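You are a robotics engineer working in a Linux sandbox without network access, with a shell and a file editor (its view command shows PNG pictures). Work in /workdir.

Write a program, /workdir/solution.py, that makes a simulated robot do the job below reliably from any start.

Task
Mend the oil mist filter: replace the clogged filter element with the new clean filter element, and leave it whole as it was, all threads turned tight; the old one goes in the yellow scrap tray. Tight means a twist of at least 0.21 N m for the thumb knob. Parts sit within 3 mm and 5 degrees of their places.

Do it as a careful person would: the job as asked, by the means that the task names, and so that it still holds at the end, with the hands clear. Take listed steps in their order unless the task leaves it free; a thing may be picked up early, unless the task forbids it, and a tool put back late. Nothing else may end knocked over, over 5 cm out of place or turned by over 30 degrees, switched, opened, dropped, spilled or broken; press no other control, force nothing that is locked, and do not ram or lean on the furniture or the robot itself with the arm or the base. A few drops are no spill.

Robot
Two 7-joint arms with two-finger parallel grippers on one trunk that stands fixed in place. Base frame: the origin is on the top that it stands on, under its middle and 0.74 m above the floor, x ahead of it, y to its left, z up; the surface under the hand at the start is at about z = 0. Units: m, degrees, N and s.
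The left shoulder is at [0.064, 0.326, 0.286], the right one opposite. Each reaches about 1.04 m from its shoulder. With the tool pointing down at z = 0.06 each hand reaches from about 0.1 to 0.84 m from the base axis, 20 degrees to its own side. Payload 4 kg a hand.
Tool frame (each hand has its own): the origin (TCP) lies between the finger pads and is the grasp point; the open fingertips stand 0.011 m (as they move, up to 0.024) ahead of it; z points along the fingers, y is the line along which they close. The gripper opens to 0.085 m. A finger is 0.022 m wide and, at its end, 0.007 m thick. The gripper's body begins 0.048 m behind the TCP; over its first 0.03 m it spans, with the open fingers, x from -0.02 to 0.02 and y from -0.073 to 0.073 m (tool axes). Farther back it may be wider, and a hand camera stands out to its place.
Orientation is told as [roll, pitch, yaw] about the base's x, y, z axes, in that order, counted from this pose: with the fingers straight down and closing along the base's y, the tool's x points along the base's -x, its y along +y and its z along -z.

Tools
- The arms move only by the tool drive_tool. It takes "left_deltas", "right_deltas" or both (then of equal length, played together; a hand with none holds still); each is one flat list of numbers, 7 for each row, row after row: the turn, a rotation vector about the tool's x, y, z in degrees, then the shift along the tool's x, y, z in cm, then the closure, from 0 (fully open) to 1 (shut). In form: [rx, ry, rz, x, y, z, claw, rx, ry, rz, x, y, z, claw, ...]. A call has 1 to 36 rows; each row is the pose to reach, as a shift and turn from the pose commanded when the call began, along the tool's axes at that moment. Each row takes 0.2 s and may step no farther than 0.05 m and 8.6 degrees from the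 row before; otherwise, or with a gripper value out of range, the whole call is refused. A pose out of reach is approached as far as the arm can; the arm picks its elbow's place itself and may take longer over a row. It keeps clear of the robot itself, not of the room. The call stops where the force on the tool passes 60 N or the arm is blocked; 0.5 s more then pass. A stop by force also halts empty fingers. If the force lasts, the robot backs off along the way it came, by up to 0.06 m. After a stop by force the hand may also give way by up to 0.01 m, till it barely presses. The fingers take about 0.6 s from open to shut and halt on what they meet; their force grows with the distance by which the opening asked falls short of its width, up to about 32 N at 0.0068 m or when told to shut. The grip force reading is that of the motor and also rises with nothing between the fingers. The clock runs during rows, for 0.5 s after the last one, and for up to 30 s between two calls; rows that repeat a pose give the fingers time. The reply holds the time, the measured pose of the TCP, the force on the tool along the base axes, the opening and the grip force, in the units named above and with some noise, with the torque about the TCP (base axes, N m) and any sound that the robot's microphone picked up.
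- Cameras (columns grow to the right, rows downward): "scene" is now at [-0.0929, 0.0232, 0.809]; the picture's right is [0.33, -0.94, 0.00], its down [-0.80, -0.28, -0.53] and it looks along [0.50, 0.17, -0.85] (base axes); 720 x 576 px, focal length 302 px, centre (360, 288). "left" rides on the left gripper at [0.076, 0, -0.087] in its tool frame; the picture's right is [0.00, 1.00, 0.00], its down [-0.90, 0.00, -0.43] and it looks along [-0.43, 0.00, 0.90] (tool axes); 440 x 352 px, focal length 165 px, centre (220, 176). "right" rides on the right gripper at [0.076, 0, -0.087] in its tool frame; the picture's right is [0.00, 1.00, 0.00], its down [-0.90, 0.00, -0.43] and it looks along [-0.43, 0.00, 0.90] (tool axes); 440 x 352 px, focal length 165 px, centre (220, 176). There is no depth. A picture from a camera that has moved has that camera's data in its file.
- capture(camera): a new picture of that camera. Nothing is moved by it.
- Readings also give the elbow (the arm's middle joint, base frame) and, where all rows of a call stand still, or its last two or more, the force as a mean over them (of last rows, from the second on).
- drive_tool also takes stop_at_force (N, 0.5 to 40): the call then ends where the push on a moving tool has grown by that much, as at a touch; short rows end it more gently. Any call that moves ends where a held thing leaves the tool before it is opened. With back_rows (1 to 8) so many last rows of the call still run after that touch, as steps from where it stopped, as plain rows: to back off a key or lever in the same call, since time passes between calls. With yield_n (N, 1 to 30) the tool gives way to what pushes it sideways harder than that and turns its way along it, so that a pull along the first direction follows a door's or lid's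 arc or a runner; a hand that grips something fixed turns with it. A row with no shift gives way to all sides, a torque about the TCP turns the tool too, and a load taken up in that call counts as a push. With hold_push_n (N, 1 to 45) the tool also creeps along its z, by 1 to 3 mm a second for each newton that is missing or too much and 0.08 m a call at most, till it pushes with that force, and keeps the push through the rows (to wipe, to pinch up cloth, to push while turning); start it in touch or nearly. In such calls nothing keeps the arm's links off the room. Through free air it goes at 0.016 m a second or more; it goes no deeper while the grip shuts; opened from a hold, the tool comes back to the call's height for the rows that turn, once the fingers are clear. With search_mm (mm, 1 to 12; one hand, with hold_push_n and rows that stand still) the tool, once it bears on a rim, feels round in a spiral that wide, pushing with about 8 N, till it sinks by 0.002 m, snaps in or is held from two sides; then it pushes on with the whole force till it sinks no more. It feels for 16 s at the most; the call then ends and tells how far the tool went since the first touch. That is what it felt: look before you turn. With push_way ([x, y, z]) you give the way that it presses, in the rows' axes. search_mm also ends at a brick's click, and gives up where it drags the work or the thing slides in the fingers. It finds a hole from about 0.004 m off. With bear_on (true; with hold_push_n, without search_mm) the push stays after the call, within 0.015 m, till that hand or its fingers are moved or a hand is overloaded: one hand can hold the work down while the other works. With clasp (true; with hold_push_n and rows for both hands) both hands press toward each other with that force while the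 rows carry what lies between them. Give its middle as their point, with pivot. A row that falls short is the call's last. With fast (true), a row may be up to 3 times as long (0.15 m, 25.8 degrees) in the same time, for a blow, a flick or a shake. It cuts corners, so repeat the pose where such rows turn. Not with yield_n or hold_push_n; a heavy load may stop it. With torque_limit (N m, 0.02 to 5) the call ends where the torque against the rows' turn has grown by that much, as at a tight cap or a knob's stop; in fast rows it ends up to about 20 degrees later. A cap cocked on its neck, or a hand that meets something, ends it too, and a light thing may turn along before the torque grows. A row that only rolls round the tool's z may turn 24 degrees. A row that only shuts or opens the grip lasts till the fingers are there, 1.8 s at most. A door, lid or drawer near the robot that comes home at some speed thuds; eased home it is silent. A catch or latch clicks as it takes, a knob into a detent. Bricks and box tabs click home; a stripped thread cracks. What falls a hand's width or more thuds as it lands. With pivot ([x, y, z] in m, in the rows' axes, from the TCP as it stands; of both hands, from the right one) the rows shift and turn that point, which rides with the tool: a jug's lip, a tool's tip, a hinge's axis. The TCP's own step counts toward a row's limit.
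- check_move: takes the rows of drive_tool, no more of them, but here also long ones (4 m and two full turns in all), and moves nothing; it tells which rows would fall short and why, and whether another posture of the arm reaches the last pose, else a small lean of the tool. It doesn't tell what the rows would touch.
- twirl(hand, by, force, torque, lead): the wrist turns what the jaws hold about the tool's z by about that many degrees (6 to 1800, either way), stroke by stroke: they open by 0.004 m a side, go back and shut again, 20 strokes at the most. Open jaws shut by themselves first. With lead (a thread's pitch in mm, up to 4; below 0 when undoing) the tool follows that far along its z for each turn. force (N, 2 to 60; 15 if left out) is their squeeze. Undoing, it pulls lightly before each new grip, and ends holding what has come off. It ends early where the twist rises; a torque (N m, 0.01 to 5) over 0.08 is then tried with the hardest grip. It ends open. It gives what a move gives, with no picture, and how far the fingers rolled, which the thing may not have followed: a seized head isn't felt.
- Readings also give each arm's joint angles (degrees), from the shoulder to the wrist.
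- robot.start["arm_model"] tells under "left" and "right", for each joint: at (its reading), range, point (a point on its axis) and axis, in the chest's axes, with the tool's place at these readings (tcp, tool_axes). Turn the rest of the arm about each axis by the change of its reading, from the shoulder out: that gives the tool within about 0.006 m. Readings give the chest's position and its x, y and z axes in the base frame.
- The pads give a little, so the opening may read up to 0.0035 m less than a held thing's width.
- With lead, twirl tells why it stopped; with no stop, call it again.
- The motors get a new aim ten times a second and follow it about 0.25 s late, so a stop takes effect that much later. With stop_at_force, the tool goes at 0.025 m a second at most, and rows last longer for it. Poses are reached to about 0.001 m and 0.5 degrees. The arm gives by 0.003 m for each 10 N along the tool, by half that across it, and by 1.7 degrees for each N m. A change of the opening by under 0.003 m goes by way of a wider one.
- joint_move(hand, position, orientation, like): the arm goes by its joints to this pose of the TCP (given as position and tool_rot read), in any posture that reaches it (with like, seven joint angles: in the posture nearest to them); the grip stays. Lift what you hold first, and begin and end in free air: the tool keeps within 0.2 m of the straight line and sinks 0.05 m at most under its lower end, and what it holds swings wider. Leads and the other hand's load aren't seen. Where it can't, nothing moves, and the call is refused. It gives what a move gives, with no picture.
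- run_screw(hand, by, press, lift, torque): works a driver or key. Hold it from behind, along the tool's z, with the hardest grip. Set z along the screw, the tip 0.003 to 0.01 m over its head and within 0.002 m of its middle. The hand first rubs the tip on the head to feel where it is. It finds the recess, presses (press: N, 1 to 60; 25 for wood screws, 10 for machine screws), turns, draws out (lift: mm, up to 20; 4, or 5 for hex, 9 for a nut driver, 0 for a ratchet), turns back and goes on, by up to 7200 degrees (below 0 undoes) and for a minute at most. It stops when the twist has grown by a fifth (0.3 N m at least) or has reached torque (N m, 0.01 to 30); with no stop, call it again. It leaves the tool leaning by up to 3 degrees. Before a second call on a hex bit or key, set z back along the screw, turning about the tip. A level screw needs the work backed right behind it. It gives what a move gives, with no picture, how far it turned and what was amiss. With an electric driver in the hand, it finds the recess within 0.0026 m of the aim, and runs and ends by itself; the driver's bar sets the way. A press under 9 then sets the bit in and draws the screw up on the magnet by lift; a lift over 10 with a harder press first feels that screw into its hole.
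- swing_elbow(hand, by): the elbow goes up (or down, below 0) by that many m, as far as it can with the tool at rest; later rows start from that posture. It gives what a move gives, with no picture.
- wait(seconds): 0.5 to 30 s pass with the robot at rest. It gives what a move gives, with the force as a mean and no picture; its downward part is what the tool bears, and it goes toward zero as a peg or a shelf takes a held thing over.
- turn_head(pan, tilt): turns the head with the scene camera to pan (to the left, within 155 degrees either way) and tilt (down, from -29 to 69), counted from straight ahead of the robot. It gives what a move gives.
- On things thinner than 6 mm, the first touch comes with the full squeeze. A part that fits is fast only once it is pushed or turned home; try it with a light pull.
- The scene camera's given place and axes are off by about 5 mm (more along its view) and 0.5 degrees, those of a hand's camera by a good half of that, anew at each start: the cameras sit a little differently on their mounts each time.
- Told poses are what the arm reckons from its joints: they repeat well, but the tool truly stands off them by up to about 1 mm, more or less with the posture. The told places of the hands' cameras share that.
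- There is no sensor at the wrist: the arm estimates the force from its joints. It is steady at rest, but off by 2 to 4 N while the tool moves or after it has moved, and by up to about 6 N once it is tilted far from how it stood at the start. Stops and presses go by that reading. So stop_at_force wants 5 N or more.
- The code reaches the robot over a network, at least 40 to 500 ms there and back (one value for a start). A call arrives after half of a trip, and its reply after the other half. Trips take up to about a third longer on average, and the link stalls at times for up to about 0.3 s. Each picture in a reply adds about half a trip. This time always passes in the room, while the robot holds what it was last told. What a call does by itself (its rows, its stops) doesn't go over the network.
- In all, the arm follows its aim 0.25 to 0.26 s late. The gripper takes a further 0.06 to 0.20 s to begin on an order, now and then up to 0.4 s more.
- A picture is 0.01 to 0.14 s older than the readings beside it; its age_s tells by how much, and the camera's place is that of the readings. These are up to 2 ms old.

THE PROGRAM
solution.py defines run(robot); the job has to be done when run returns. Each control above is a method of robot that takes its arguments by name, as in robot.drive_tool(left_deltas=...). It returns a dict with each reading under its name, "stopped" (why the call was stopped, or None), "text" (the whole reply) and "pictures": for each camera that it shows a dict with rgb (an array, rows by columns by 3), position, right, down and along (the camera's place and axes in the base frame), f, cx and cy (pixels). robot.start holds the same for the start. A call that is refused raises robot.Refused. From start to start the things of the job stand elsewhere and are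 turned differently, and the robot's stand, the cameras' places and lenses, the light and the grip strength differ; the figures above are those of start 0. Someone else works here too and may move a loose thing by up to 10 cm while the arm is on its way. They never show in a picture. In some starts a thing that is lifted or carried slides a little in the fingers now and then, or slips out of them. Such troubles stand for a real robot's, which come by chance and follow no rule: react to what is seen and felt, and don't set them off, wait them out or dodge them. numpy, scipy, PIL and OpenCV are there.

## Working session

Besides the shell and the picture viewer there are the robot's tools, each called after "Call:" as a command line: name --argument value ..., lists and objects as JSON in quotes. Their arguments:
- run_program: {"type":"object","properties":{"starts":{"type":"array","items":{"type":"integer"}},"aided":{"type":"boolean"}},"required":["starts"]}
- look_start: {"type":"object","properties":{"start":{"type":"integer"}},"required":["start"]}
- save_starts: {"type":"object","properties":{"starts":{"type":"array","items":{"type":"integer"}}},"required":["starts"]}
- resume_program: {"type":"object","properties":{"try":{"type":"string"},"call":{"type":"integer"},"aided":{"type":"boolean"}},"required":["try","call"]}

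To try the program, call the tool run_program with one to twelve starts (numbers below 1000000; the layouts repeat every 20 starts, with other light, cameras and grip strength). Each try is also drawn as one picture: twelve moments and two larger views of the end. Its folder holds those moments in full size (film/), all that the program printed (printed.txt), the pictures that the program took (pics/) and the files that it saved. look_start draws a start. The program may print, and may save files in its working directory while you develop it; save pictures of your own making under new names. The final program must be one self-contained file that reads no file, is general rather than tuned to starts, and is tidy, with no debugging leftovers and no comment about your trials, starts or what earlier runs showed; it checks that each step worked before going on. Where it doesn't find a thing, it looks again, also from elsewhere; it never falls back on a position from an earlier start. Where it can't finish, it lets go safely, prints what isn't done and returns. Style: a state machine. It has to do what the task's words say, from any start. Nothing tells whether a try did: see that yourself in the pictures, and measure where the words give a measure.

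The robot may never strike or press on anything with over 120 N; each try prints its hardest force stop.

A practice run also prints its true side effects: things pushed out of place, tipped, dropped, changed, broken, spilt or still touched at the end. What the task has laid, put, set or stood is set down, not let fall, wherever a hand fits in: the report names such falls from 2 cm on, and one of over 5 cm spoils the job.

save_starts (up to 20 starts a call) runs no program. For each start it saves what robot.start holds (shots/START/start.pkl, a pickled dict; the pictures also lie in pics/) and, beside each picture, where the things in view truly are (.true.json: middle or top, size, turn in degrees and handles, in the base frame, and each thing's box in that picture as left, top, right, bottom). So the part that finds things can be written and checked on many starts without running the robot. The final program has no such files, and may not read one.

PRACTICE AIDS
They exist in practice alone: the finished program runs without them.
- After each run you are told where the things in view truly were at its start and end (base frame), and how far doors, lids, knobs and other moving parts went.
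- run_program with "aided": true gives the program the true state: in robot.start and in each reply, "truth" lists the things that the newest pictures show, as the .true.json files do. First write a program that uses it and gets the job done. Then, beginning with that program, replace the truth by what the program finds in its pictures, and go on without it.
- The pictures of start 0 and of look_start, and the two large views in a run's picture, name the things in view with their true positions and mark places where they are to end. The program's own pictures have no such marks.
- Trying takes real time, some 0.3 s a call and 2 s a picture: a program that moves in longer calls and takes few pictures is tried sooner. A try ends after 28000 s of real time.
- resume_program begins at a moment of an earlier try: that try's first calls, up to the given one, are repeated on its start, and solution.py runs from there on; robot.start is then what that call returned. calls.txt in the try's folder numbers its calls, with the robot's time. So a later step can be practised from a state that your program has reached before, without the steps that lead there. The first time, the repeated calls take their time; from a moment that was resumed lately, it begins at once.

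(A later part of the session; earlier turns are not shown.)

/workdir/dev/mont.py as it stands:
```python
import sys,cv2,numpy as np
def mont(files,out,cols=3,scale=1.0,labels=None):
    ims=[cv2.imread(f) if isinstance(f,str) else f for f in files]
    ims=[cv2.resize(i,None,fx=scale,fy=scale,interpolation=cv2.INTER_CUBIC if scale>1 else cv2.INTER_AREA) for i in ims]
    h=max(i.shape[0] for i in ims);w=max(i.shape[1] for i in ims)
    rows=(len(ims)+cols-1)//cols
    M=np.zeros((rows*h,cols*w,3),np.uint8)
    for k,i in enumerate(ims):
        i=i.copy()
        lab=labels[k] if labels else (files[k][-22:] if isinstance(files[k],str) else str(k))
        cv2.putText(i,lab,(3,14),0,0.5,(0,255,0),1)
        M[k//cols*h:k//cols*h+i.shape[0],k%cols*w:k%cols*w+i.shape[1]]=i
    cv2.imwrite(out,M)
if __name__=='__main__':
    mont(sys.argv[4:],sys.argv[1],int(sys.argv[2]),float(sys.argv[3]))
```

View /workdir/v/a.png

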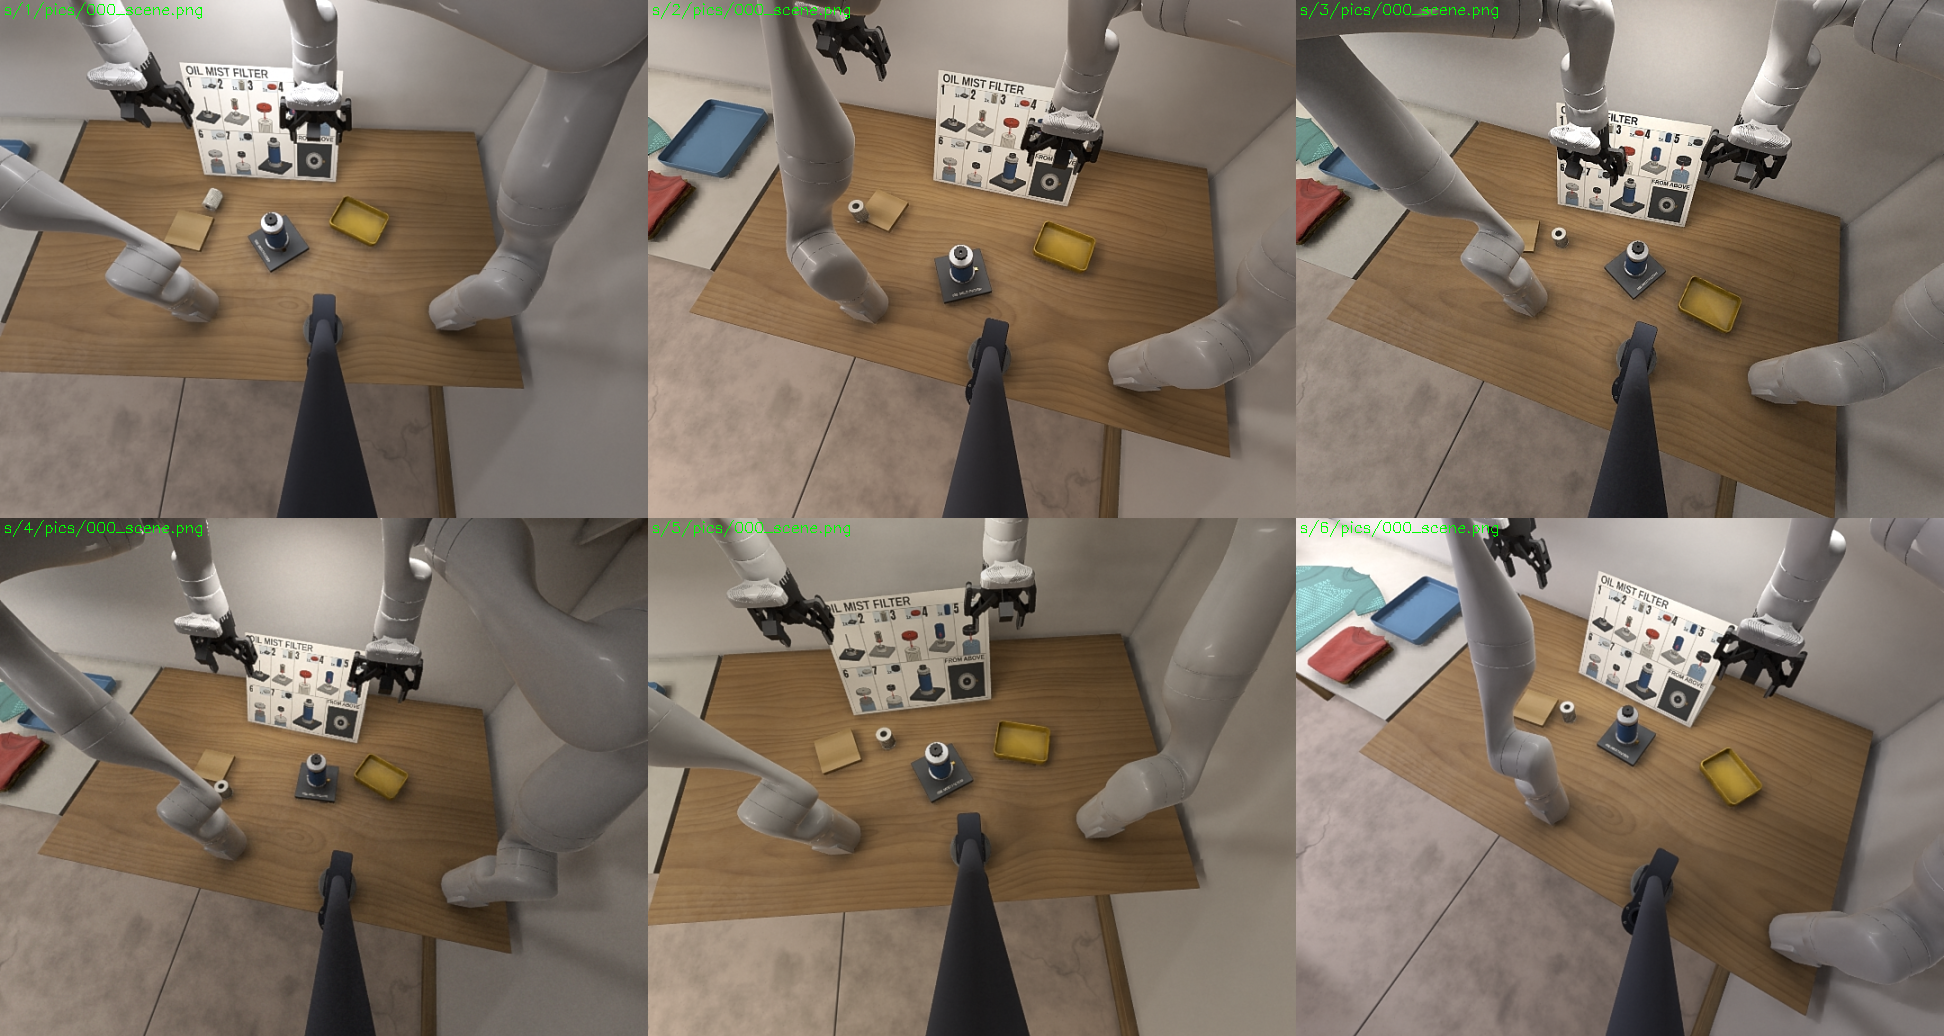

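View /workdir/v/b.png

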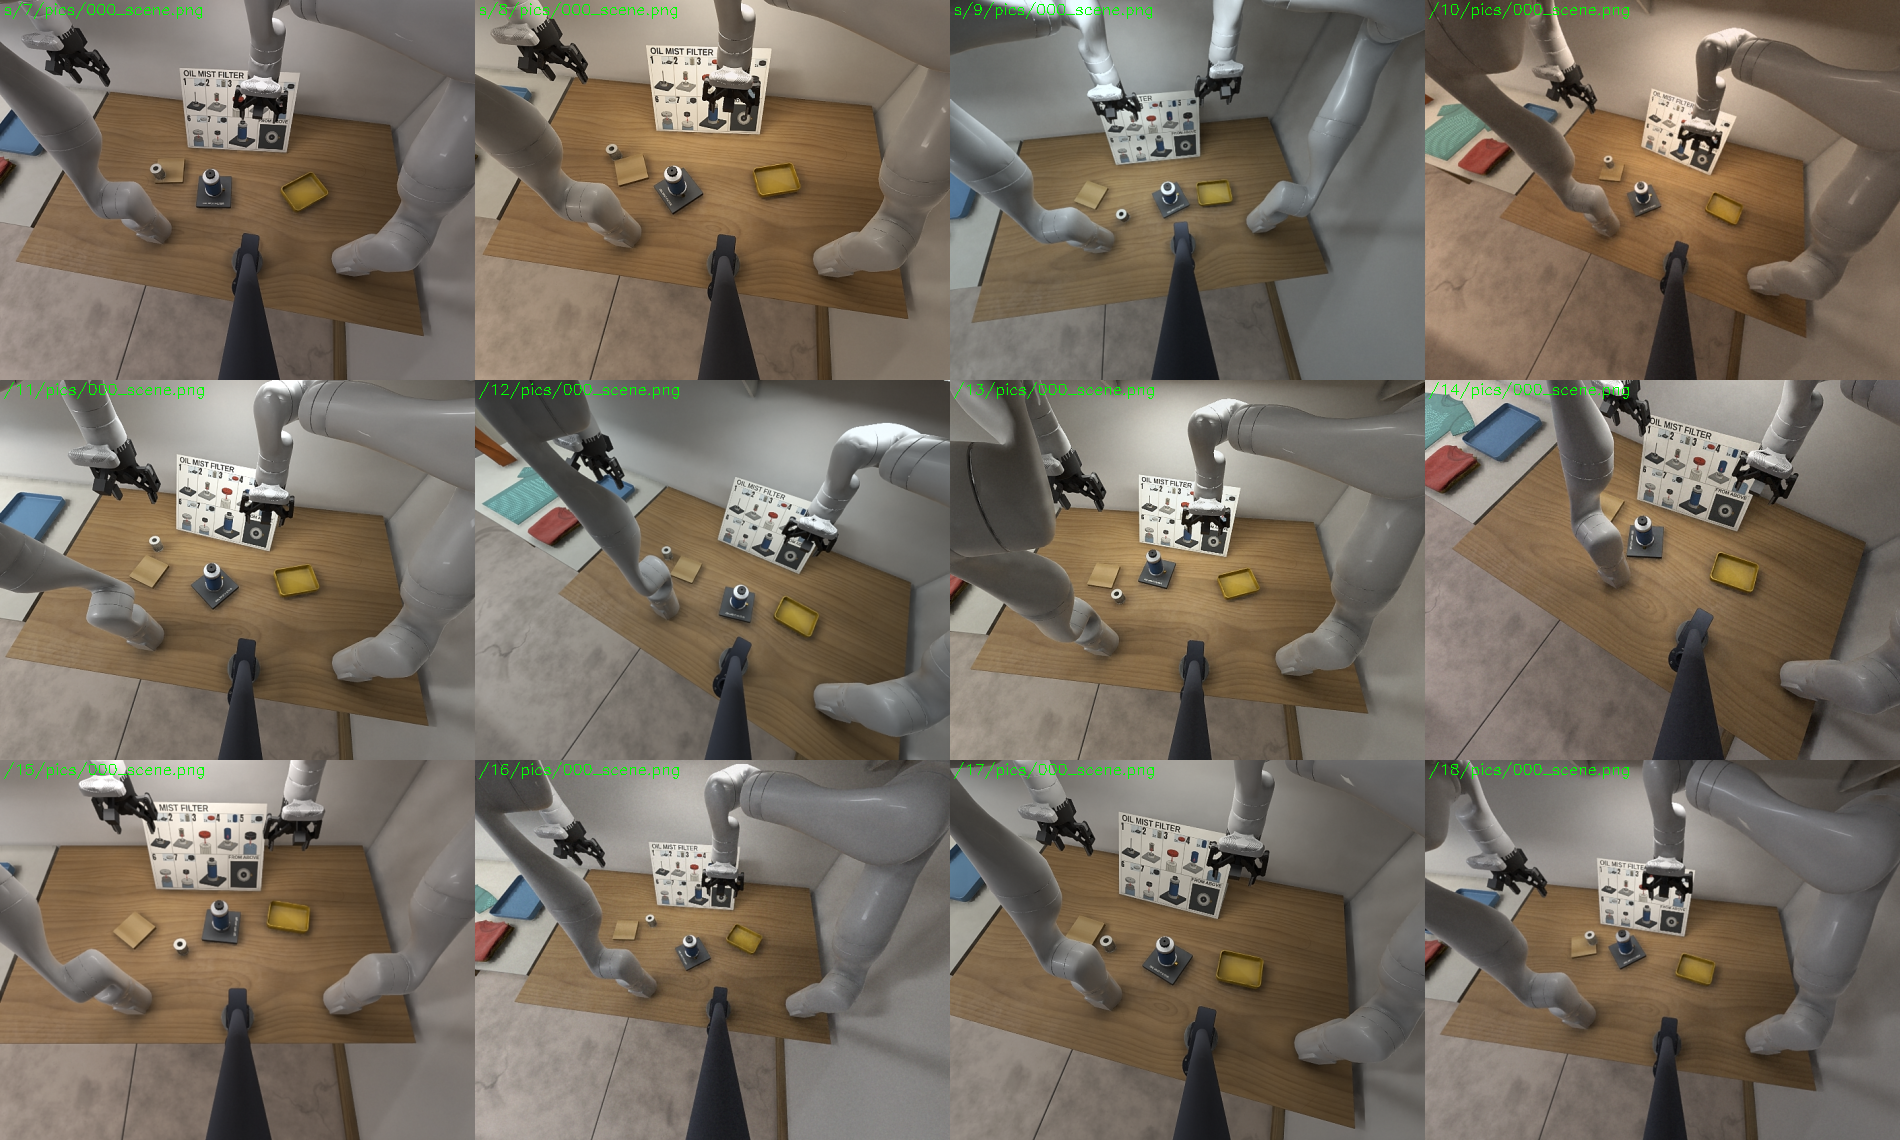

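```bash
cd /workdir; cat > dev/base.py <<'E'
import numpy as np, cv2, pickle
from scipy.spatial.transform import Rotation as Rot
R0=np.diag([-1.,1.,-1.])
def rpy(r=0,p=0,y=0): return Rot.from_euler('xyz',[r,p,y],degrees=True).as_matrix()@R0
class Arm:
    def __init__(s,robot,side):
        s.robot=robot;s.side=side;s.take(robot.start);s.claw=0.0;s.n=0
        if s.r[side+'_gripper_force']>5: s.claw=1.0
        else: s.claw=float(np.clip(1-s.w/0.085,0,1))
    def take(s,r):
        s.r=r;s.p=np.array(r[s.side+'_position']);s.R=rpy(*r[s.side+'_tool_rot']);s.w=r[s.side+'_grip_width'];s.F=np.array(r[s.side+'_ft_force'])
        return r
    def show(s,tag=''):
        r=s.r;k=s.side
        extra=[l for l in r['text'].split('\n') if not l.startswith(('left_','right_','time','chest','head'))]
        print(tag,'t',r['time'],r[k+'_position'],r[k+'_tool_rot'],'F',r[k+'_ft_force'],'T',r[k+'_wrist_torque'],'w',s.w,'gf',r[k+'_gripper_force'],'j7',r[k+'_joint angles'][6],'stop',r['stopped'],extra,list(r.get('pictures',{})))
    def rows(s,p,R=None,claw=None,step=0.04,turn=8.,hold=0):
        R=s.R if R is None else R
        d=s.R.T@(np.array(p)-s.p);rv=Rot.from_matrix(s.R.T@R).as_rotvec(degrees=True)
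        n=max(1,int(np.ceil(max(np.linalg.norm(d)/step,np.linalg.norm(rv)/turn))))
        if claw is not None: s.claw=claw
        rows=[[*(rv*k/n),*(d*100*k/n),s.claw] for k in range(1,n+1)]
        return rows+[rows[-1]]*hold
    def drive(s,rows,**kw):
        return s.take(s.robot.drive_tool(**{s.side+'_deltas':[float(v) for r in rows for v in r]},**kw))
    def go(s,p,R=None,claw=None,step=0.04,turn=8.,hold=0,**kw):
        while True:
            rows=s.rows(p,R,claw,step,turn,hold)
            r=s.drive(rows[:36],**kw)
            if len(rows)<=36 or r['stopped']: return r
    def grip(s,claw,n=1):
        s.claw=claw
        return s.drive([[0,0,0,0,0,0,claw]]*n)
    def width(s,w,n=1): return s.grip(float(np.clip(1-w/0.085,0,1)),n)
    def snap(s,name,cam=None):
        cam=cam or s.side
        r=s.robot.capture(camera=cam);pic=dict(r['pictures'][cam]);pic['truth']=r.get('truth');pic['tcp']=s.p;pic['R']=s.R;pic['w']=s.w
        pickle.dump(pic,open(name+'.pkl','wb'));cv2.imwrite(name+'.png',np.asarray(pic['rgb'])[:,:,::-1])
        return pic
CAMP=np.array([0.076,0,-0.087]);CAMA=np.array([-0.43,0,0.903])
def lookpose(target,dist,pitch,yaw):
    R=rpy(0,pitch,yaw)
    return np.array(target)-R@CAMA*dist-R@CAMP,R
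def truth(r):
    t=r.get('truth') or []
    if isinstance(t,dict): t=t.get('things',t)
    return {x['name']:x for x in t}
E
cat > dev/e1.py <<'E'
def run(robot):
    print(robot.start.get('truth'))
    L=Arm(robot,'left');Rr=Arm(robot,'right')
    Rr.go([0.35,-0.3,0.3]);Rr.show()
    print(Rr.r['text']);print(Rr.r.keys())
    for i,(y,z) in enumerate([(0.24,0.17),(0.14,0.17),(0.03,0.17)]):
        p,R=lookpose([0.50+z*0.55+ (y-0.138)*0.1,y,z],0.2,-20,0)
        L.go(p,R);L.show();L.snap(f'leaf{i}')
    L.go([0.40,0.25,0.28],rpy())
    for i,(y,z) in enumerate([(0.24,0.085)]):
        p,R=lookpose([0.50+z*0.55+ (y-0.138)*0.1,y,z],0.2,-20,0)
        L.go(p,R);L.show();L.snap(f'leaf{i+3}')
    L.go([0.35,0.25,0.28],rpy())
    c=np.array([0.258,0.086,0])
    L.go(c+[0,0,0.25],rpy());L.go(c+[0,0,0.19],rpy());L.show();L.snap('top0')
    L.go(c+[0.076,0,0.19],rpy());L.show();L.snap('top1')
    L.go(c+[0,0,0.25],rpy(0,0,-90));
    p,R=lookpose(c+[0,0,0.1],0.19,-30,-90)
    L.go(p+[0,0,0.1],R);L.go(p,R);L.show();L.snap('side0')
    L.go(p+[0,0,0.15],R)
    L.go(c+[0,0.07,0.25],rpy(0,0,-90));L.go(c+[0,0.07,0.1],rpy(0,0,-90));L.show();L.snap('side1')
    L.go(c+[0,0.07,0.25])
    L.go([0.408,0.378,0.25],rpy());L.go([0.408,0.378,0.09],rpy());L.show();L.snap('el')
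E
cat dev/base.py dev/e1.py > solution.py
```

```text
(no output)
```

Call:
run_program --starts '[0]' --aided true

```text
start 0: the program ran to its end; ended at 35 s after 28 calls; force stops 0; side effects: none; picture: runs/002_start0/film.png
truly, at the start (base frame, m): filter stand middle [0.258, 0.086, 0.073], turned -46.0 degrees; clean filter element middle [0.408, 0.378, 0.028], turned -168.0 degrees; filter housing middle [0.258, 0.086, 0.078], turned -46.0 degrees; charcoal disc middle [0.258, 0.086, 0.124], turned -46.0 degrees; vent hood middle [0.258, 0.086, 0.131], turned -46.0 degrees; thumb knob middle [0.258, 0.086, 0.146], turned -46.0 degrees; scrap tray top [0.361, -0.146, 0.004], turned -103.0 degrees; yellow scrap tray middle [0.361, -0.146, 0.015], turned -103.0 degrees; filter leaflet middle [0.594, 0.138, 0.133], turned -96.0 degrees; spares board middle [0.309, 0.406, 0.008], turned -56.0 degrees
truly, at the end (base frame, m): filter stand middle [0.258, 0.086, 0.073], turned -46.0 degrees; clean filter element middle [0.408, 0.378, 0.028], turned -168.0 degrees; filter housing middle [0.258, 0.086, 0.078], turned -46.0 degrees; vent hood middle [0.258, 0.086, 0.131], turned -46.0 degrees; thumb knob middle [0.258, 0.086, 0.146], turned -46.0 degrees; scrap tray top [0.361, -0.146, 0.004], turned -103.0 degrees; spares board middle [0.309, 0.406, 0.008], turned -56.0 degrees; filter leaflet middle [0.594, 0.138, 0.133], turned -96.0 degrees; yellow scrap tray middle [0.361, -0.146, 0.015], turned -103.0 degrees
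8.7, 108.4, -0.3, 71.9, 175.2]
right_elbow: [0.0509, -0.333, 0.707]
right joints allow a turn about the tool's z of: [350.0, 0.0]
chest position: [0.0001, 0.0001, 0.2859]
chest axes: [[1.0, -0.0001, 0.0], [0.0001, 1.0, 0.0], [0.0, 0.0, 1.0]]
head pan, tilt: [19.1, 57.8]
dict_keys(['stopped', 'text', 'time', 'left_position', 'left_tool_rot', 'left_ft_force', 'left_wrist_torque', 'left_grip_width', 'left_gripper_force', 'left_joint angles', 'left_elbow', 'right_position', 'right_tool_rot', 'right_ft_force', 'right_wrist_torque', 'right_grip_width', 'right_gripper_force', 'right_joint angles', 'right_elbow', "right joints allow a turn about the tool's z of", 'chest position', 'chest axes', 'head pan, tilt', 'truth', 'pictures'])
 t 3.5 [0.5621, 0.2392, 0.2542] [0.1, -19.9, 0.0] F [-1.3, 0.8, 0.4] T [-0.29, -0.08, -0.03] w 0.0853 gf 0.1 j7 115.1 stop None ["left joints allow a turn about the tool's z of: [60.0, -330.0]"] []
 t 5.0 [0.5522, 0.1407, 0.2547] [0.3, -20.2, 0.1] F [-0.6, 0.0, 0.2] T [-0.13, 0.21, 0.06] w 0.0853 gf 0.0 j7 105.7 stop None ["left joints allow a turn about the tool's z of: [70.0, -300.0]"] []
 t 6.7 [0.5417, 0.0309, 0.2555] [-0.6, -20.1, 0.3] F [-0.8, 0.5, 0.4] T [-0.09, 0.06, 0.1] w 0.0853 gf 0.1 j7 98.8 stop None ["left joints allow a turn about the tool's z of: [0.0, 0.0]"] []
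 t 10.9 [0.5144, 0.2407, 0.1688] [0.5, -19.3, 0.1] F [-1.0, 0.7, 0.6] T [-0.2, 0.12, 0.04] w 0.0853 gf 0.0 j7 99.4 stop None ["left joints allow a turn about the tool's z of: [80.0, -320.0]"] []
 t 15.8 [0.2577, 0.0861, 0.1903] [0.1, 0.2, 0.2] F [-0.6, 0.8, -0.3] T [-0.16, -0.05, 0.13] w 0.0853 gf 0.0 j7 81.6 stop None ["left joints allow a turn about the tool's z of: [110.0, -280.0]"] []
 t 17.4 [0.3345, 0.0862, 0.1901] [-0.1, 0.2, 0.2] F [-0.9, 0.7, 0.4] T [-0.17, -0.12, 0.11] w 0.0853 gf 0.1 j7 90.2 stop None ["left joints allow a turn about the tool's z of: [110.0, -290.0]"] []
 t 23.5 [0.2574, 0.1338, 0.1703] [-0.3, -29.7, -90.0] F [0.9, 0.8, 0.5] T [0.02, 0.15, -0.03] w 0.0853 gf 0.0 j7 150.9 stop None ["left joints allow a turn about the tool's z of: [40.0, -360.0]"] []
 t 28.2 [0.258, 0.1557, 0.0993] [-0.1, 0.1, -90.1] F [-0.3, -0.4, 0.1] T [0.07, 0.02, 0.26] w 0.0853 gf 0.1 j7 145.8 stop None ["left joints allow a turn about the tool's z of: [40.0, -360.0]"] []
 t 34.8 [0.4071, 0.377, 0.0909] [0.2, 0.2, 0.1] F [-0.9, -1.2, 0.0] T [0.06, 0.07, 0.03] w 0.0853 gf 0.0 j7 115.9 stop None ["left joints allow a turn about the tool's z of: [60.0, -360.0]"] []
```

```bash
cd /workdir; ls -R runs/002_start0 | head -60; cat runs/002_start0/calls.txt | cut -c1-200 | head; head -c 3000 runs/002_start0/printed.txt | tail -c 1500; d=runs/002_start0; python3 dev/mont.py v/a.png 2 2 $d/leaf?.png; python3 -c "
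import cv2
cv2.imwrite('v/a.png',cv2.imread('v/a.png')[::-1,::-1])"; python3 dev/mont.py v/b.png 3 1.5 $d/top?.png $d/side?.png $d/el.png
```

```text
runs/002_start0:
calls.txt
el.pkl
el.png
film
film.png
leaf0.pkl
leaf0.png
leaf1.pkl
leaf1.png
leaf2.pkl
leaf2.png
leaf3.pkl
leaf3.png
pics
printed.txt
side0.pkl
side0.png
side1.pkl
side1.png
solution.py
top0.pkl
top0.png
top1.pkl
top1.png

runs/002_start0/film:
00_0s.png
01_5s.png
02_5s.png
03_11s.png
04_16s.png
05_16s.png
06_22s.png
07_22s.png
08_28s.png
09_35s.png
10_35s.png
11_35s.png

runs/002_start0/pics:
000_left.json
000_left.png
000_right.json
000_right.png
000_scene.json
000_scene.png
003_left.json
003_left.png
006_left.json
006_left.png
008_left.json
008_left.png
012_left.json
012_left.png
016_left.json
016_left.png
019_left.json
019_left.png
024_left.json
1 1.8 s drive_tool
2 3.5 s drive_tool
3 3.6 s capture
4 5.0 s drive_tool
5 5.2 s capture
6 6.7 s drive_tool
7 6.9 s capture
8 9.1 s drive_tool
9 10.9 s drive_tool
10 11.1 s capture
0 j7 175.2 stop None ["right joints allow a turn about the tool's z of: [350.0, 0.0]"] []
time: 1.8
left_position: [0.3844, 0.2522, 0.3153]
left_tool_rot: [0.0, 0.0, 0.0]
left_ft_force: [-0.7, 0.7, -0.4]
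left_wrist_torque: [-0.04, -0.17, -0.03]
left_grip_width: 0.0853
left_gripper_force: 0.0
left_joint angles: [131.2, -43.2, 69.7, 102.3, 40.0, 94.4, 115.5]
left_elbow: [0.2541, 0.5371, 0.597]
right_position: [0.3491, -0.3002, 0.2999]
right_tool_rot: [0.1, -0.1, 0.1]
right_ft_force: [-0.7, 0.6, 2.2]
right_wrist_torque: [-0.16, 0.11, -0.07]
right_grip_width: 0.0853
right_gripper_force: 0.0
right_joint angles: [-23.7, -0.5, -28.7, 108.4, -0.3, 71.9, 175.2]
right_elbow: [0.0509, -0.333, 0.707]
right joints allow a turn about the tool's z of: [350.0, 0.0]
chest position: [0.0001, 0.0001, 0.2859]
chest axes: [[1.0, -0.0001, 0.0], [0.0001, 1.0, 0.0], [0.0, 0.0, 1.0]]
head pan, tilt: [19.1, 57.8]
dict_keys(['stopped', 'text', 'time', 'left_position', 'left_tool_rot', 'left_ft_force', 'left_wrist_torque', 'left_grip_width', 'left_gripper_force', 'left_joint angles', 'left_elbow', 'right_position', 'right_tool_rot', 'right_ft_force', 'right_wrist_torque', 'right_grip_width', 'right_gripper_force', 'right_joint angles', 'right_elbow', "right joints allow a turn about the tool's z of", 'chest position', 'chest axes', 'head pan, tilt', 'truth', 'pictures'])
 t 3.5 [0.5621, 0.2392, 0.2542] [0.1, -19.9, 0.0] F [-1.3, 0.8, 0.4] T [-0.29, -0.08, -0.03] w 0.0853 gf 0.1 j7 115.1 stop None ["left
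```

View /workdir/v/a.png

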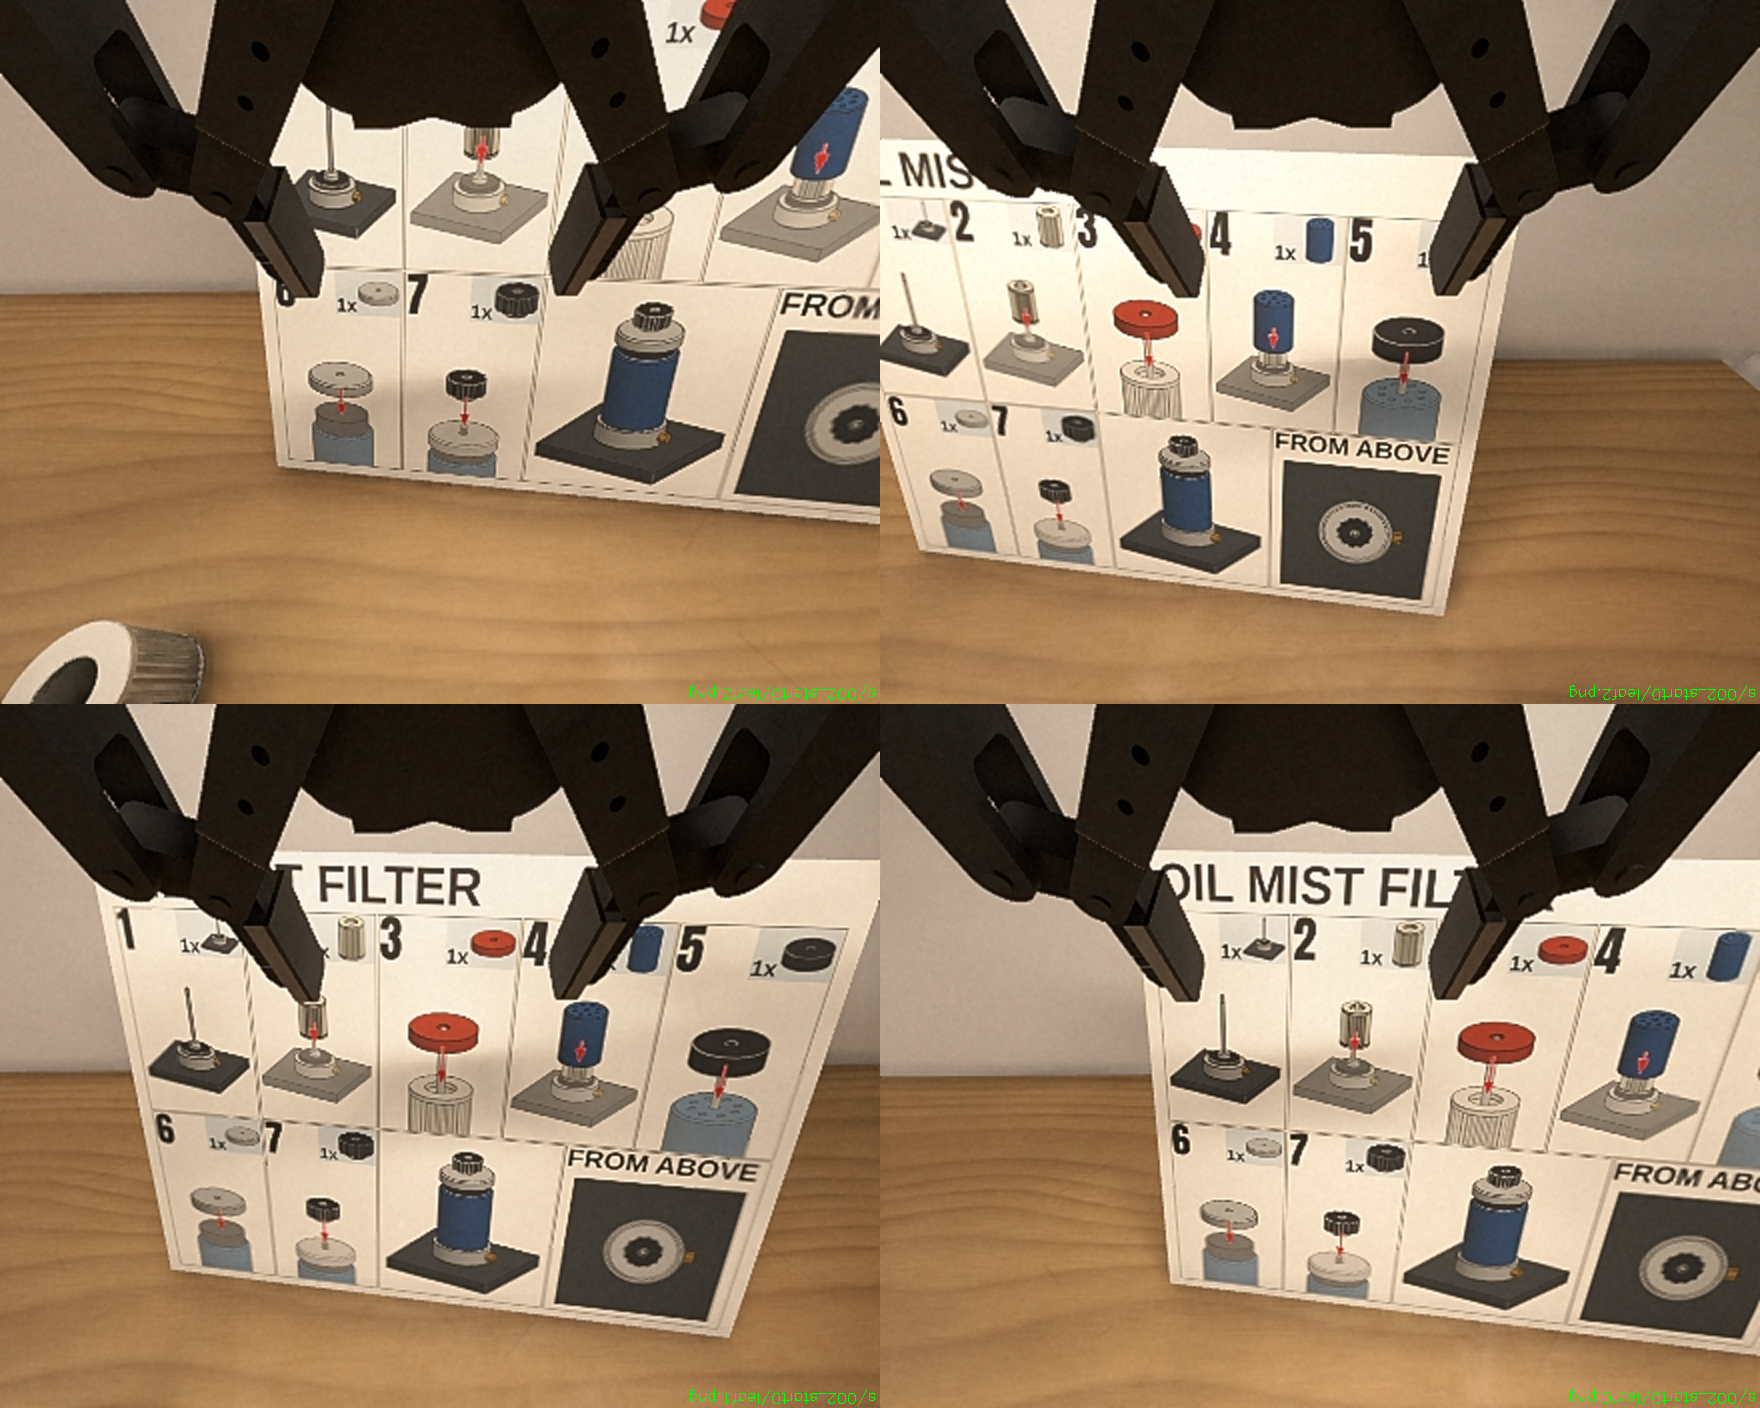

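View /workdir/v/b.png

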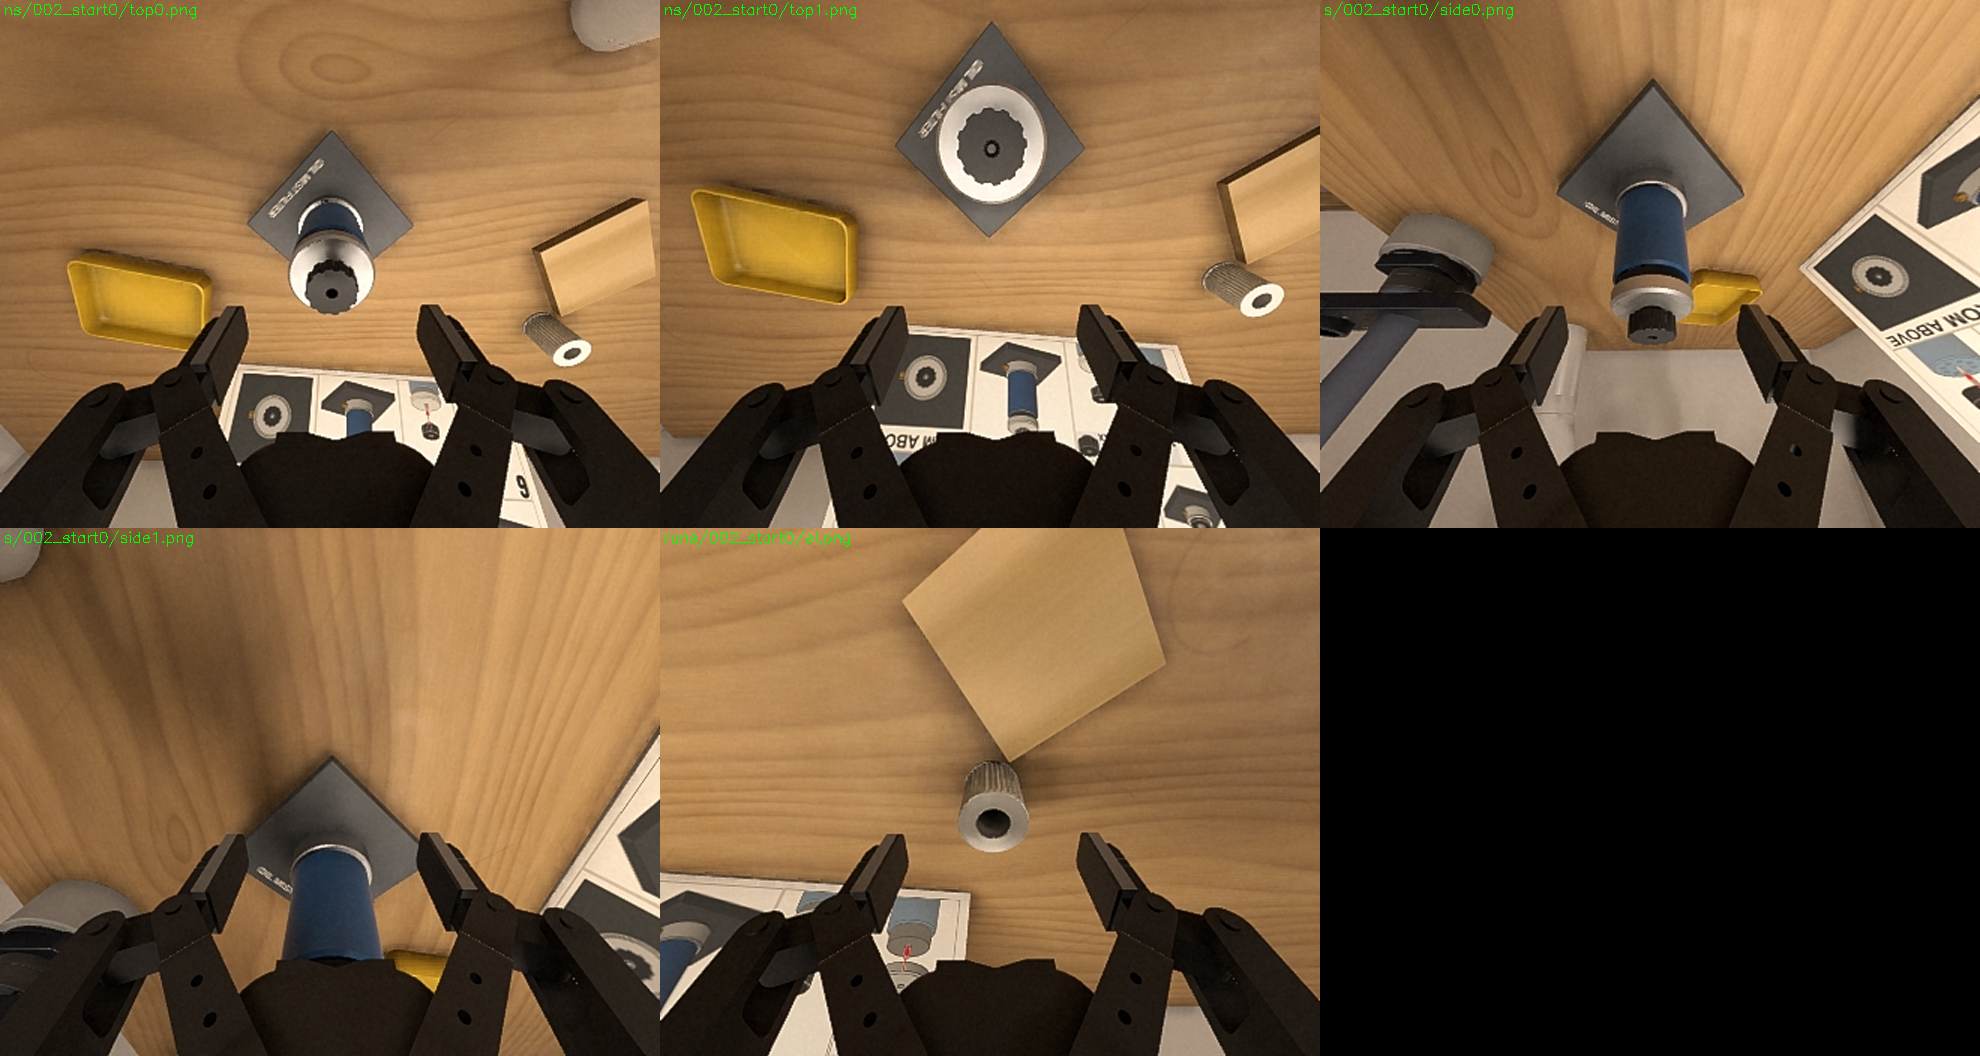

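```bash
cd /workdir; cat >> dev/base.py <<'E'
def tip(w): return 0.011+(np.sqrt(57.15**2-(w*500-4.9)**2)-43.0)*0.001*0.93
def pt(pic,names=None):
    for k,x in truth(pic).items():
        if names is None or any(n in k for n in names): print('    ',k,x.get('centre'),x['size'],x['yaw'],x.get('tilt'),x.get('foot_top_z'))
E
cat > dev/e2.py <<'E'
def run(robot):
    L=Arm(robot,'left');Rr=Arm(robot,'right')
    Rr.go([0.40,-0.35,0.3])
    c=np.array([0.258,0.086,0])
    # finger length against width
    for w in (0.085,0.058,0.042,0.032,0.0):
        L.go([0.38,0.2,0.04],rpy(),claw=1-w/0.085)
        L.go([0.38,0.2,0.0],rpy(),step=0.002,stop_at_force=5);L.show(f'touch {w} {tip(w):.4f}')
        L.go([0.38,0.2,0.04],rpy())
    L.go([0.38,0.2,0.25],rpy(),claw=0.4)
    L.go(c+[0,0,0.22],rpy());L.go(c+[0,0,0.163],rpy(),step=0.02,hold=2);L.show()
    L.go(c+[0,0,0.163],rpy(),hold=1);L.show()
    L.grip(1);L.show('grip');pt(L.snap('knob0'),['knob','stand'])
    for k in range(3):
        L.take(robot.twirl(hand='left',by=-720,lead=-1.25,force=20));L.show('twirl');pt(L.snap(f'knob{k+1}'),['knob','stand','hood'])
        if L.r['left_gripper_force']>5: break
E
cat dev/base.py dev/e2.py > solution.py
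```

```text
(no output)
```

Call:
run_program --starts '[0]' --aided true

```text
start 0: the program ran to its end; ended at 238 s after 28 calls; force stops 0; side effects: none; picture: runs/003_start0/film.png
truly, at the start (base frame, m): filter stand middle [0.258, 0.086, 0.073], turned -46.0 degrees; clean filter element middle [0.408, 0.378, 0.028], turned -168.0 degrees; filter housing middle [0.258, 0.086, 0.078], turned -46.0 degrees; charcoal disc middle [0.258, 0.086, 0.124], turned -46.0 degrees; vent hood middle [0.258, 0.086, 0.131], turned -46.0 degrees; thumb knob middle [0.258, 0.086, 0.146], turned -46.0 degrees; scrap tray top [0.361, -0.146, 0.004], turned -103.0 degrees; yellow scrap tray middle [0.361, -0.146, 0.015], turned -103.0 degrees; filter leaflet middle [0.594, 0.138, 0.133], turned -96.0 degrees; spares board middle [0.309, 0.406, 0.008], turned -56.0 degrees
truly, at the end (base frame, m): filter stand middle [0.258, 0.086, 0.073], turned -46.0 degrees; clean filter element middle [0.408, 0.378, 0.028], turned -168.0 degrees; filter housing middle [0.258, 0.086, 0.078], turned -46.0 degrees; vent hood middle [0.258, 0.086, 0.131], turned -46.0 degrees; thumb knob middle [0.258, 0.086, 0.151], turned 9.0 degrees; scrap tray top [0.361, -0.146, 0.004], turned -103.0 degrees; yellow scrap tray middle [0.361, -0.146, 0.015], turned -103.0 degrees; filter leaflet middle [0.594, 0.138, 0.133], turned -96.0 degrees; spares board middle [0.309, 0.406, 0.008], turned -56.0 degrees
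 F [0.1, 0.2, 0.4] T [-0.08, -0.11, 0.17] w 0.0 gf 23.8 j7 85.7 stop stopped in row 11 (left hand): the force on the tool changed by as much as was asked; the commanded pose now lies on the row's line, as far along as the tool got ["left joints allow a turn about the tool's z of: [90.0, -290.0]", "stopped in row 11 (left hand): the force on the tool changed by as much as was asked; the commanded pose now lies on the row's line, as far along as the tool got"] []
 t 35.6 [0.2575, 0.0861, 0.1628] [-0.2, 0.2, 0.1] F [-0.1, 0.8, -0.1] T [-0.2, 0.1, -0.02] w 0.0516 gf 0.1 j7 77.9 stop None ["left joints allow a turn about the tool's z of: [110.0, -270.0]"] []
 t 36.7 [0.2586, 0.0865, 0.1628] [-0.3, 0.1, -0.4] F [-1.2, -0.2, 0.2] T [-0.1, -0.05, -0.01] w 0.0516 gf 0.1 j7 78.4 stop None ["left joints allow a turn about the tool's z of: [110.0, -270.0]"] []
grip t 38.0 [0.2586, 0.0863, 0.1628] [-0.2, 0.2, -0.4] F [-0.5, 0.2, -0.1] T [-0.1, 0.11, 0.01] w 0.0319 gf 32.2 j7 78.4 stop None ["left joints allow a turn about the tool's z of: [110.0, -270.0]"] []
     filter stand [0.258, 0.086, 0.073] [0.13, 0.13, 0.145] -46.0 0 [0.0, 0.145]
     thumb knob [0.258, 0.086, 0.146] [0.032, 0.032, 0.019] -46.0 0 [0.137, 0.156]
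twirl t 99.0 [0.2576, 0.0861, 0.1651] [-0.4, 0.2, -180.0] F [0.1, 0.1, 0.0] T [-0.05, 0.14, 0.01] w 0.0476 gf 0.1 j7 -94.7 stop None ['fingers rolled: -720.0', 'strokes: 5'] []
     filter stand [0.258, 0.086, 0.073] [0.13, 0.13, 0.145] -46.0 0 [0.0, 0.145]
     vent hood [0.258, 0.086, 0.131] [0.058, 0.058, 0.011] -46.0 0 [0.126, 0.137]
     thumb knob [0.258, 0.086, 0.148] [0.032, 0.032, 0.019] -46.0 0 [0.139, 0.158]
twirl t 167.7 [0.2579, 0.0859, 0.1677] [-0.8, 0.5, -94.3] F [-1.0, 0.1, -1.4] T [-0.05, -0.1, 0.02] w 0.0476 gf 0.1 j7 -166.7 stop None ['fingers rolled: -423.0', 'strokes: 7'] []
     filter stand [0.258, 0.086, 0.073] [0.13, 0.13, 0.145] -46.0 0 [0.0, 0.145]
     vent hood [0.258, 0.086, 0.131] [0.058, 0.058, 0.011] -46.0 0 [0.126, 0.137]
     thumb knob [0.258, 0.086, 0.15] [0.032, 0.032, 0.019] 18.0 0 [0.14, 0.159]
twirl t 237.3 [0.2574, 0.0862, 0.1701] [0.0, -0.4, -103.9] F [-1.9, 0.5, -0.9] T [-0.23, -0.26, -0.01] w 0.0447 gf 0.1 j7 -153.6 stop None ['fingers rolled: -710.0', 'strokes: 5'] []
     filter stand [0.258, 0.086, 0.073] [0.13, 0.13, 0.145] -46.0 0 [0.0, 0.145]
     vent hood [0.258, 0.086, 0.131] [0.058, 0.058, 0.011] -46.0 0 [0.126, 0.137]
     thumb knob [0.258, 0.086, 0.151] [0.032, 0.032, 0.019] 9.0 0 [0.142, 0.161]
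```

```bash
cd /workdir; cut -c1-130 runs/003_start0/printed.txt | head -5; tail -8 runs/003_start0/calls.txt; cat > dev/e2.py <<'E'
def run(robot):
    L=Arm(robot,'left');Rr=Arm(robot,'right')
    c=np.array([0.258,0.086,0])
    L.go(c+[0,0,0.168],rpy(0,0,0))
    for k in range(4):
        L.take(robot.twirl(hand='left',by=-720,lead=-1.0,force=20));L.show('twirl');pt(L.snap(f'knob{k+1}'),['knob'])
        if L.r['left_gripper_force']>5: break
    print(L.r['text'])
    L.go(L.p+[0,0,0.03],claw=1,step=0.005,stop_at_force=8);L.show();pt(L.snap(f'knob9'),['knob','stand','hood'])
E
sed -i "s/'left_','right_','time'/'left_','right_','left j','right j','stopped','time'/" dev/base.py; cat dev/base.py dev/e2.py > solution.py
```

```text
touch 0.085 0.0110 t 8.5 [0.3803, 0.2, 0.0105] [0.0, 0.1, 0.1] F [-1.1, -0.3, 0.4] T [-0.04, -0.04, 0.09] w 0.0853 gf 0.2 j7 84.3 
touch 0.058 0.0192 t 14.0 [0.3799, 0.2001, 0.0191] [-0.1, -0.2, 0.0] F [-0.1, -0.3, 0.8] T [-0.16, -0.02, 0.25] w 0.0583 gf 0.1 j7
touch 0.042 0.0220 t 19.4 [0.3795, 0.1991, 0.0221] [-0.1, -0.2, -0.3] F [-0.3, 0.0, 0.4] T [-0.15, 0.05, 0.04] w 0.0423 gf 0.1 j7 
touch 0.032 0.0231 t 24.5 [0.3799, 0.1994, 0.0232] [0.2, 0.0, -0.3] F [-0.1, 0.6, 0.9] T [-0.12, 0.09, -0.01] w 0.0325 gf 0.0 j7 8
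touch 0.0 0.0240 t 29.6 [0.38, 0.2002, 0.0238] [-0.2, 0.2, -0.1] F [0.1, 0.2, 0.4] T [-0.08, -0.11, 0.17] w 0.0 gf 23.8 j7 85.7 st
21 38.0 s drive_tool
22 38.2 s capture
23 99.0 s twirl
24 99.2 s capture
25 167.7 s twirl
26 168.1 s capture
27 237.3 s twirl
28 237.5 s capture
```

Call:
resume_program --try "003_start0" --call 28 --aided true

```text
start 0: the program ran to its end; ended at 276 s after 5 calls; force stops 0; side effects: mf knob is still touched; picture: runs/004_start0/film.png
truly, at the start (base frame, m): filter stand middle [0.258, 0.086, 0.073], turned -46.0 degrees; clean filter element middle [0.408, 0.378, 0.028], turned -168.0 degrees; filter housing middle [0.258, 0.086, 0.078], turned -46.0 degrees; charcoal disc middle [0.258, 0.086, 0.124], turned -46.0 degrees; vent hood middle [0.258, 0.086, 0.131], turned -46.0 degrees; thumb knob middle [0.258, 0.086, 0.146], turned -46.0 degrees; scrap tray top [0.361, -0.146, 0.004], turned -103.0 degrees; yellow scrap tray middle [0.361, -0.146, 0.015], turned -103.0 degrees; filter leaflet middle [0.594, 0.138, 0.133], turned -96.0 degrees; spares board middle [0.309, 0.406, 0.008], turned -56.0 degrees
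truly, at the end (base frame, m): filter stand middle [0.258, 0.086, 0.073], turned -46.0 degrees; clean filter element middle [0.408, 0.378, 0.028], turned -168.0 degrees; filter housing middle [0.257, 0.086, 0.078], turned -46.0 degrees; vent hood middle [0.257, 0.086, 0.131], turned -46.0 degrees; thumb knob middle [0.258, 0.086, 0.187], turned -12.0 degrees; scrap tray top [0.361, -0.146, 0.004], turned -103.0 degrees; yellow scrap tray middle [0.361, -0.146, 0.015], turned -103.0 degrees; filter leaflet middle [0.594, 0.138, 0.133], turned -96.0 degrees; spares board middle [0.309, 0.406, 0.008], turned -56.0 degrees
twirl t 273.8 [0.2578, 0.0871, 0.1775] [0.1, -0.7, -100.1] F [-0.5, 0.3, -1.2] T [-0.11, -0.05, -0.03] w 0.0319 gf 31.5 j7 -153.6 stop it has come off its thread and is still held ['fingers rolled: -340.0', 'strokes: 3'] []
     thumb knob [0.257, 0.087, 0.157] [0.032, 0.032, 0.019] -12.0 0 [0.147, 0.167]
time: 273.8
left_position: [0.2578, 0.0871, 0.1775]
left_tool_rot: [0.1, -0.7, -100.1]
left_ft_force: [-0.5, 0.3, -1.2]
left_wrist_torque: [-0.11, -0.05, -0.03]
left_grip_width: 0.0319
left_gripper_force: 31.5
left_joint angles: [174.8, -19.5, 114.7, 123.3, 22.8, 49.9, -153.6]
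left_elbow: [0.1959, 0.3281, 0.684]
right_position: [0.3995, -0.3502, 0.2999]
right_tool_rot: [0.0, 0.0, 0.1]
right_ft_force: [1.3, -0.7, 0.6]
right_wrist_torque: [-0.08, 0.49, 0.06]
right_grip_width: 0.0853
right_gripper_force: 0.1
right_joint angles: [-45.2, 9.6, -48.1, 100.9, 7.4, 72.8, 175.3]
right_elbow: [0.1009, -0.3821, 0.7018]
chest position: [0.0001, 0.0001, 0.2859]
chest axes: [[1.0, 0.0, 0.0], [0.0, 1.0, 0.0], [0.0, 0.0, 1.0]]
head pan, tilt: [19.1, 57.8]
fingers rolled: -340.0
strokes: 3
stopped: it has come off its thread and is still held
 t 275.9 [0.2577, 0.087, 0.2075] [0.1, -0.7, -100.1] F [0.0, -0.2, -1.8] T [-0.04, 0.03, -0.08] w 0.0319 gf 32.1 j7 -148.8 stop None [] []
     filter stand [0.258, 0.086, 0.073] [0.13, 0.13, 0.145] -46.0 0 [0.0, 0.145]
     vent hood [0.257, 0.086, 0.131] [0.058, 0.058, 0.011] -46.0 0 [0.126, 0.137]
     thumb knob [0.258, 0.086, 0.187] [0.032, 0.032, 0.019] -12.0 0 [0.178, 0.197]
```

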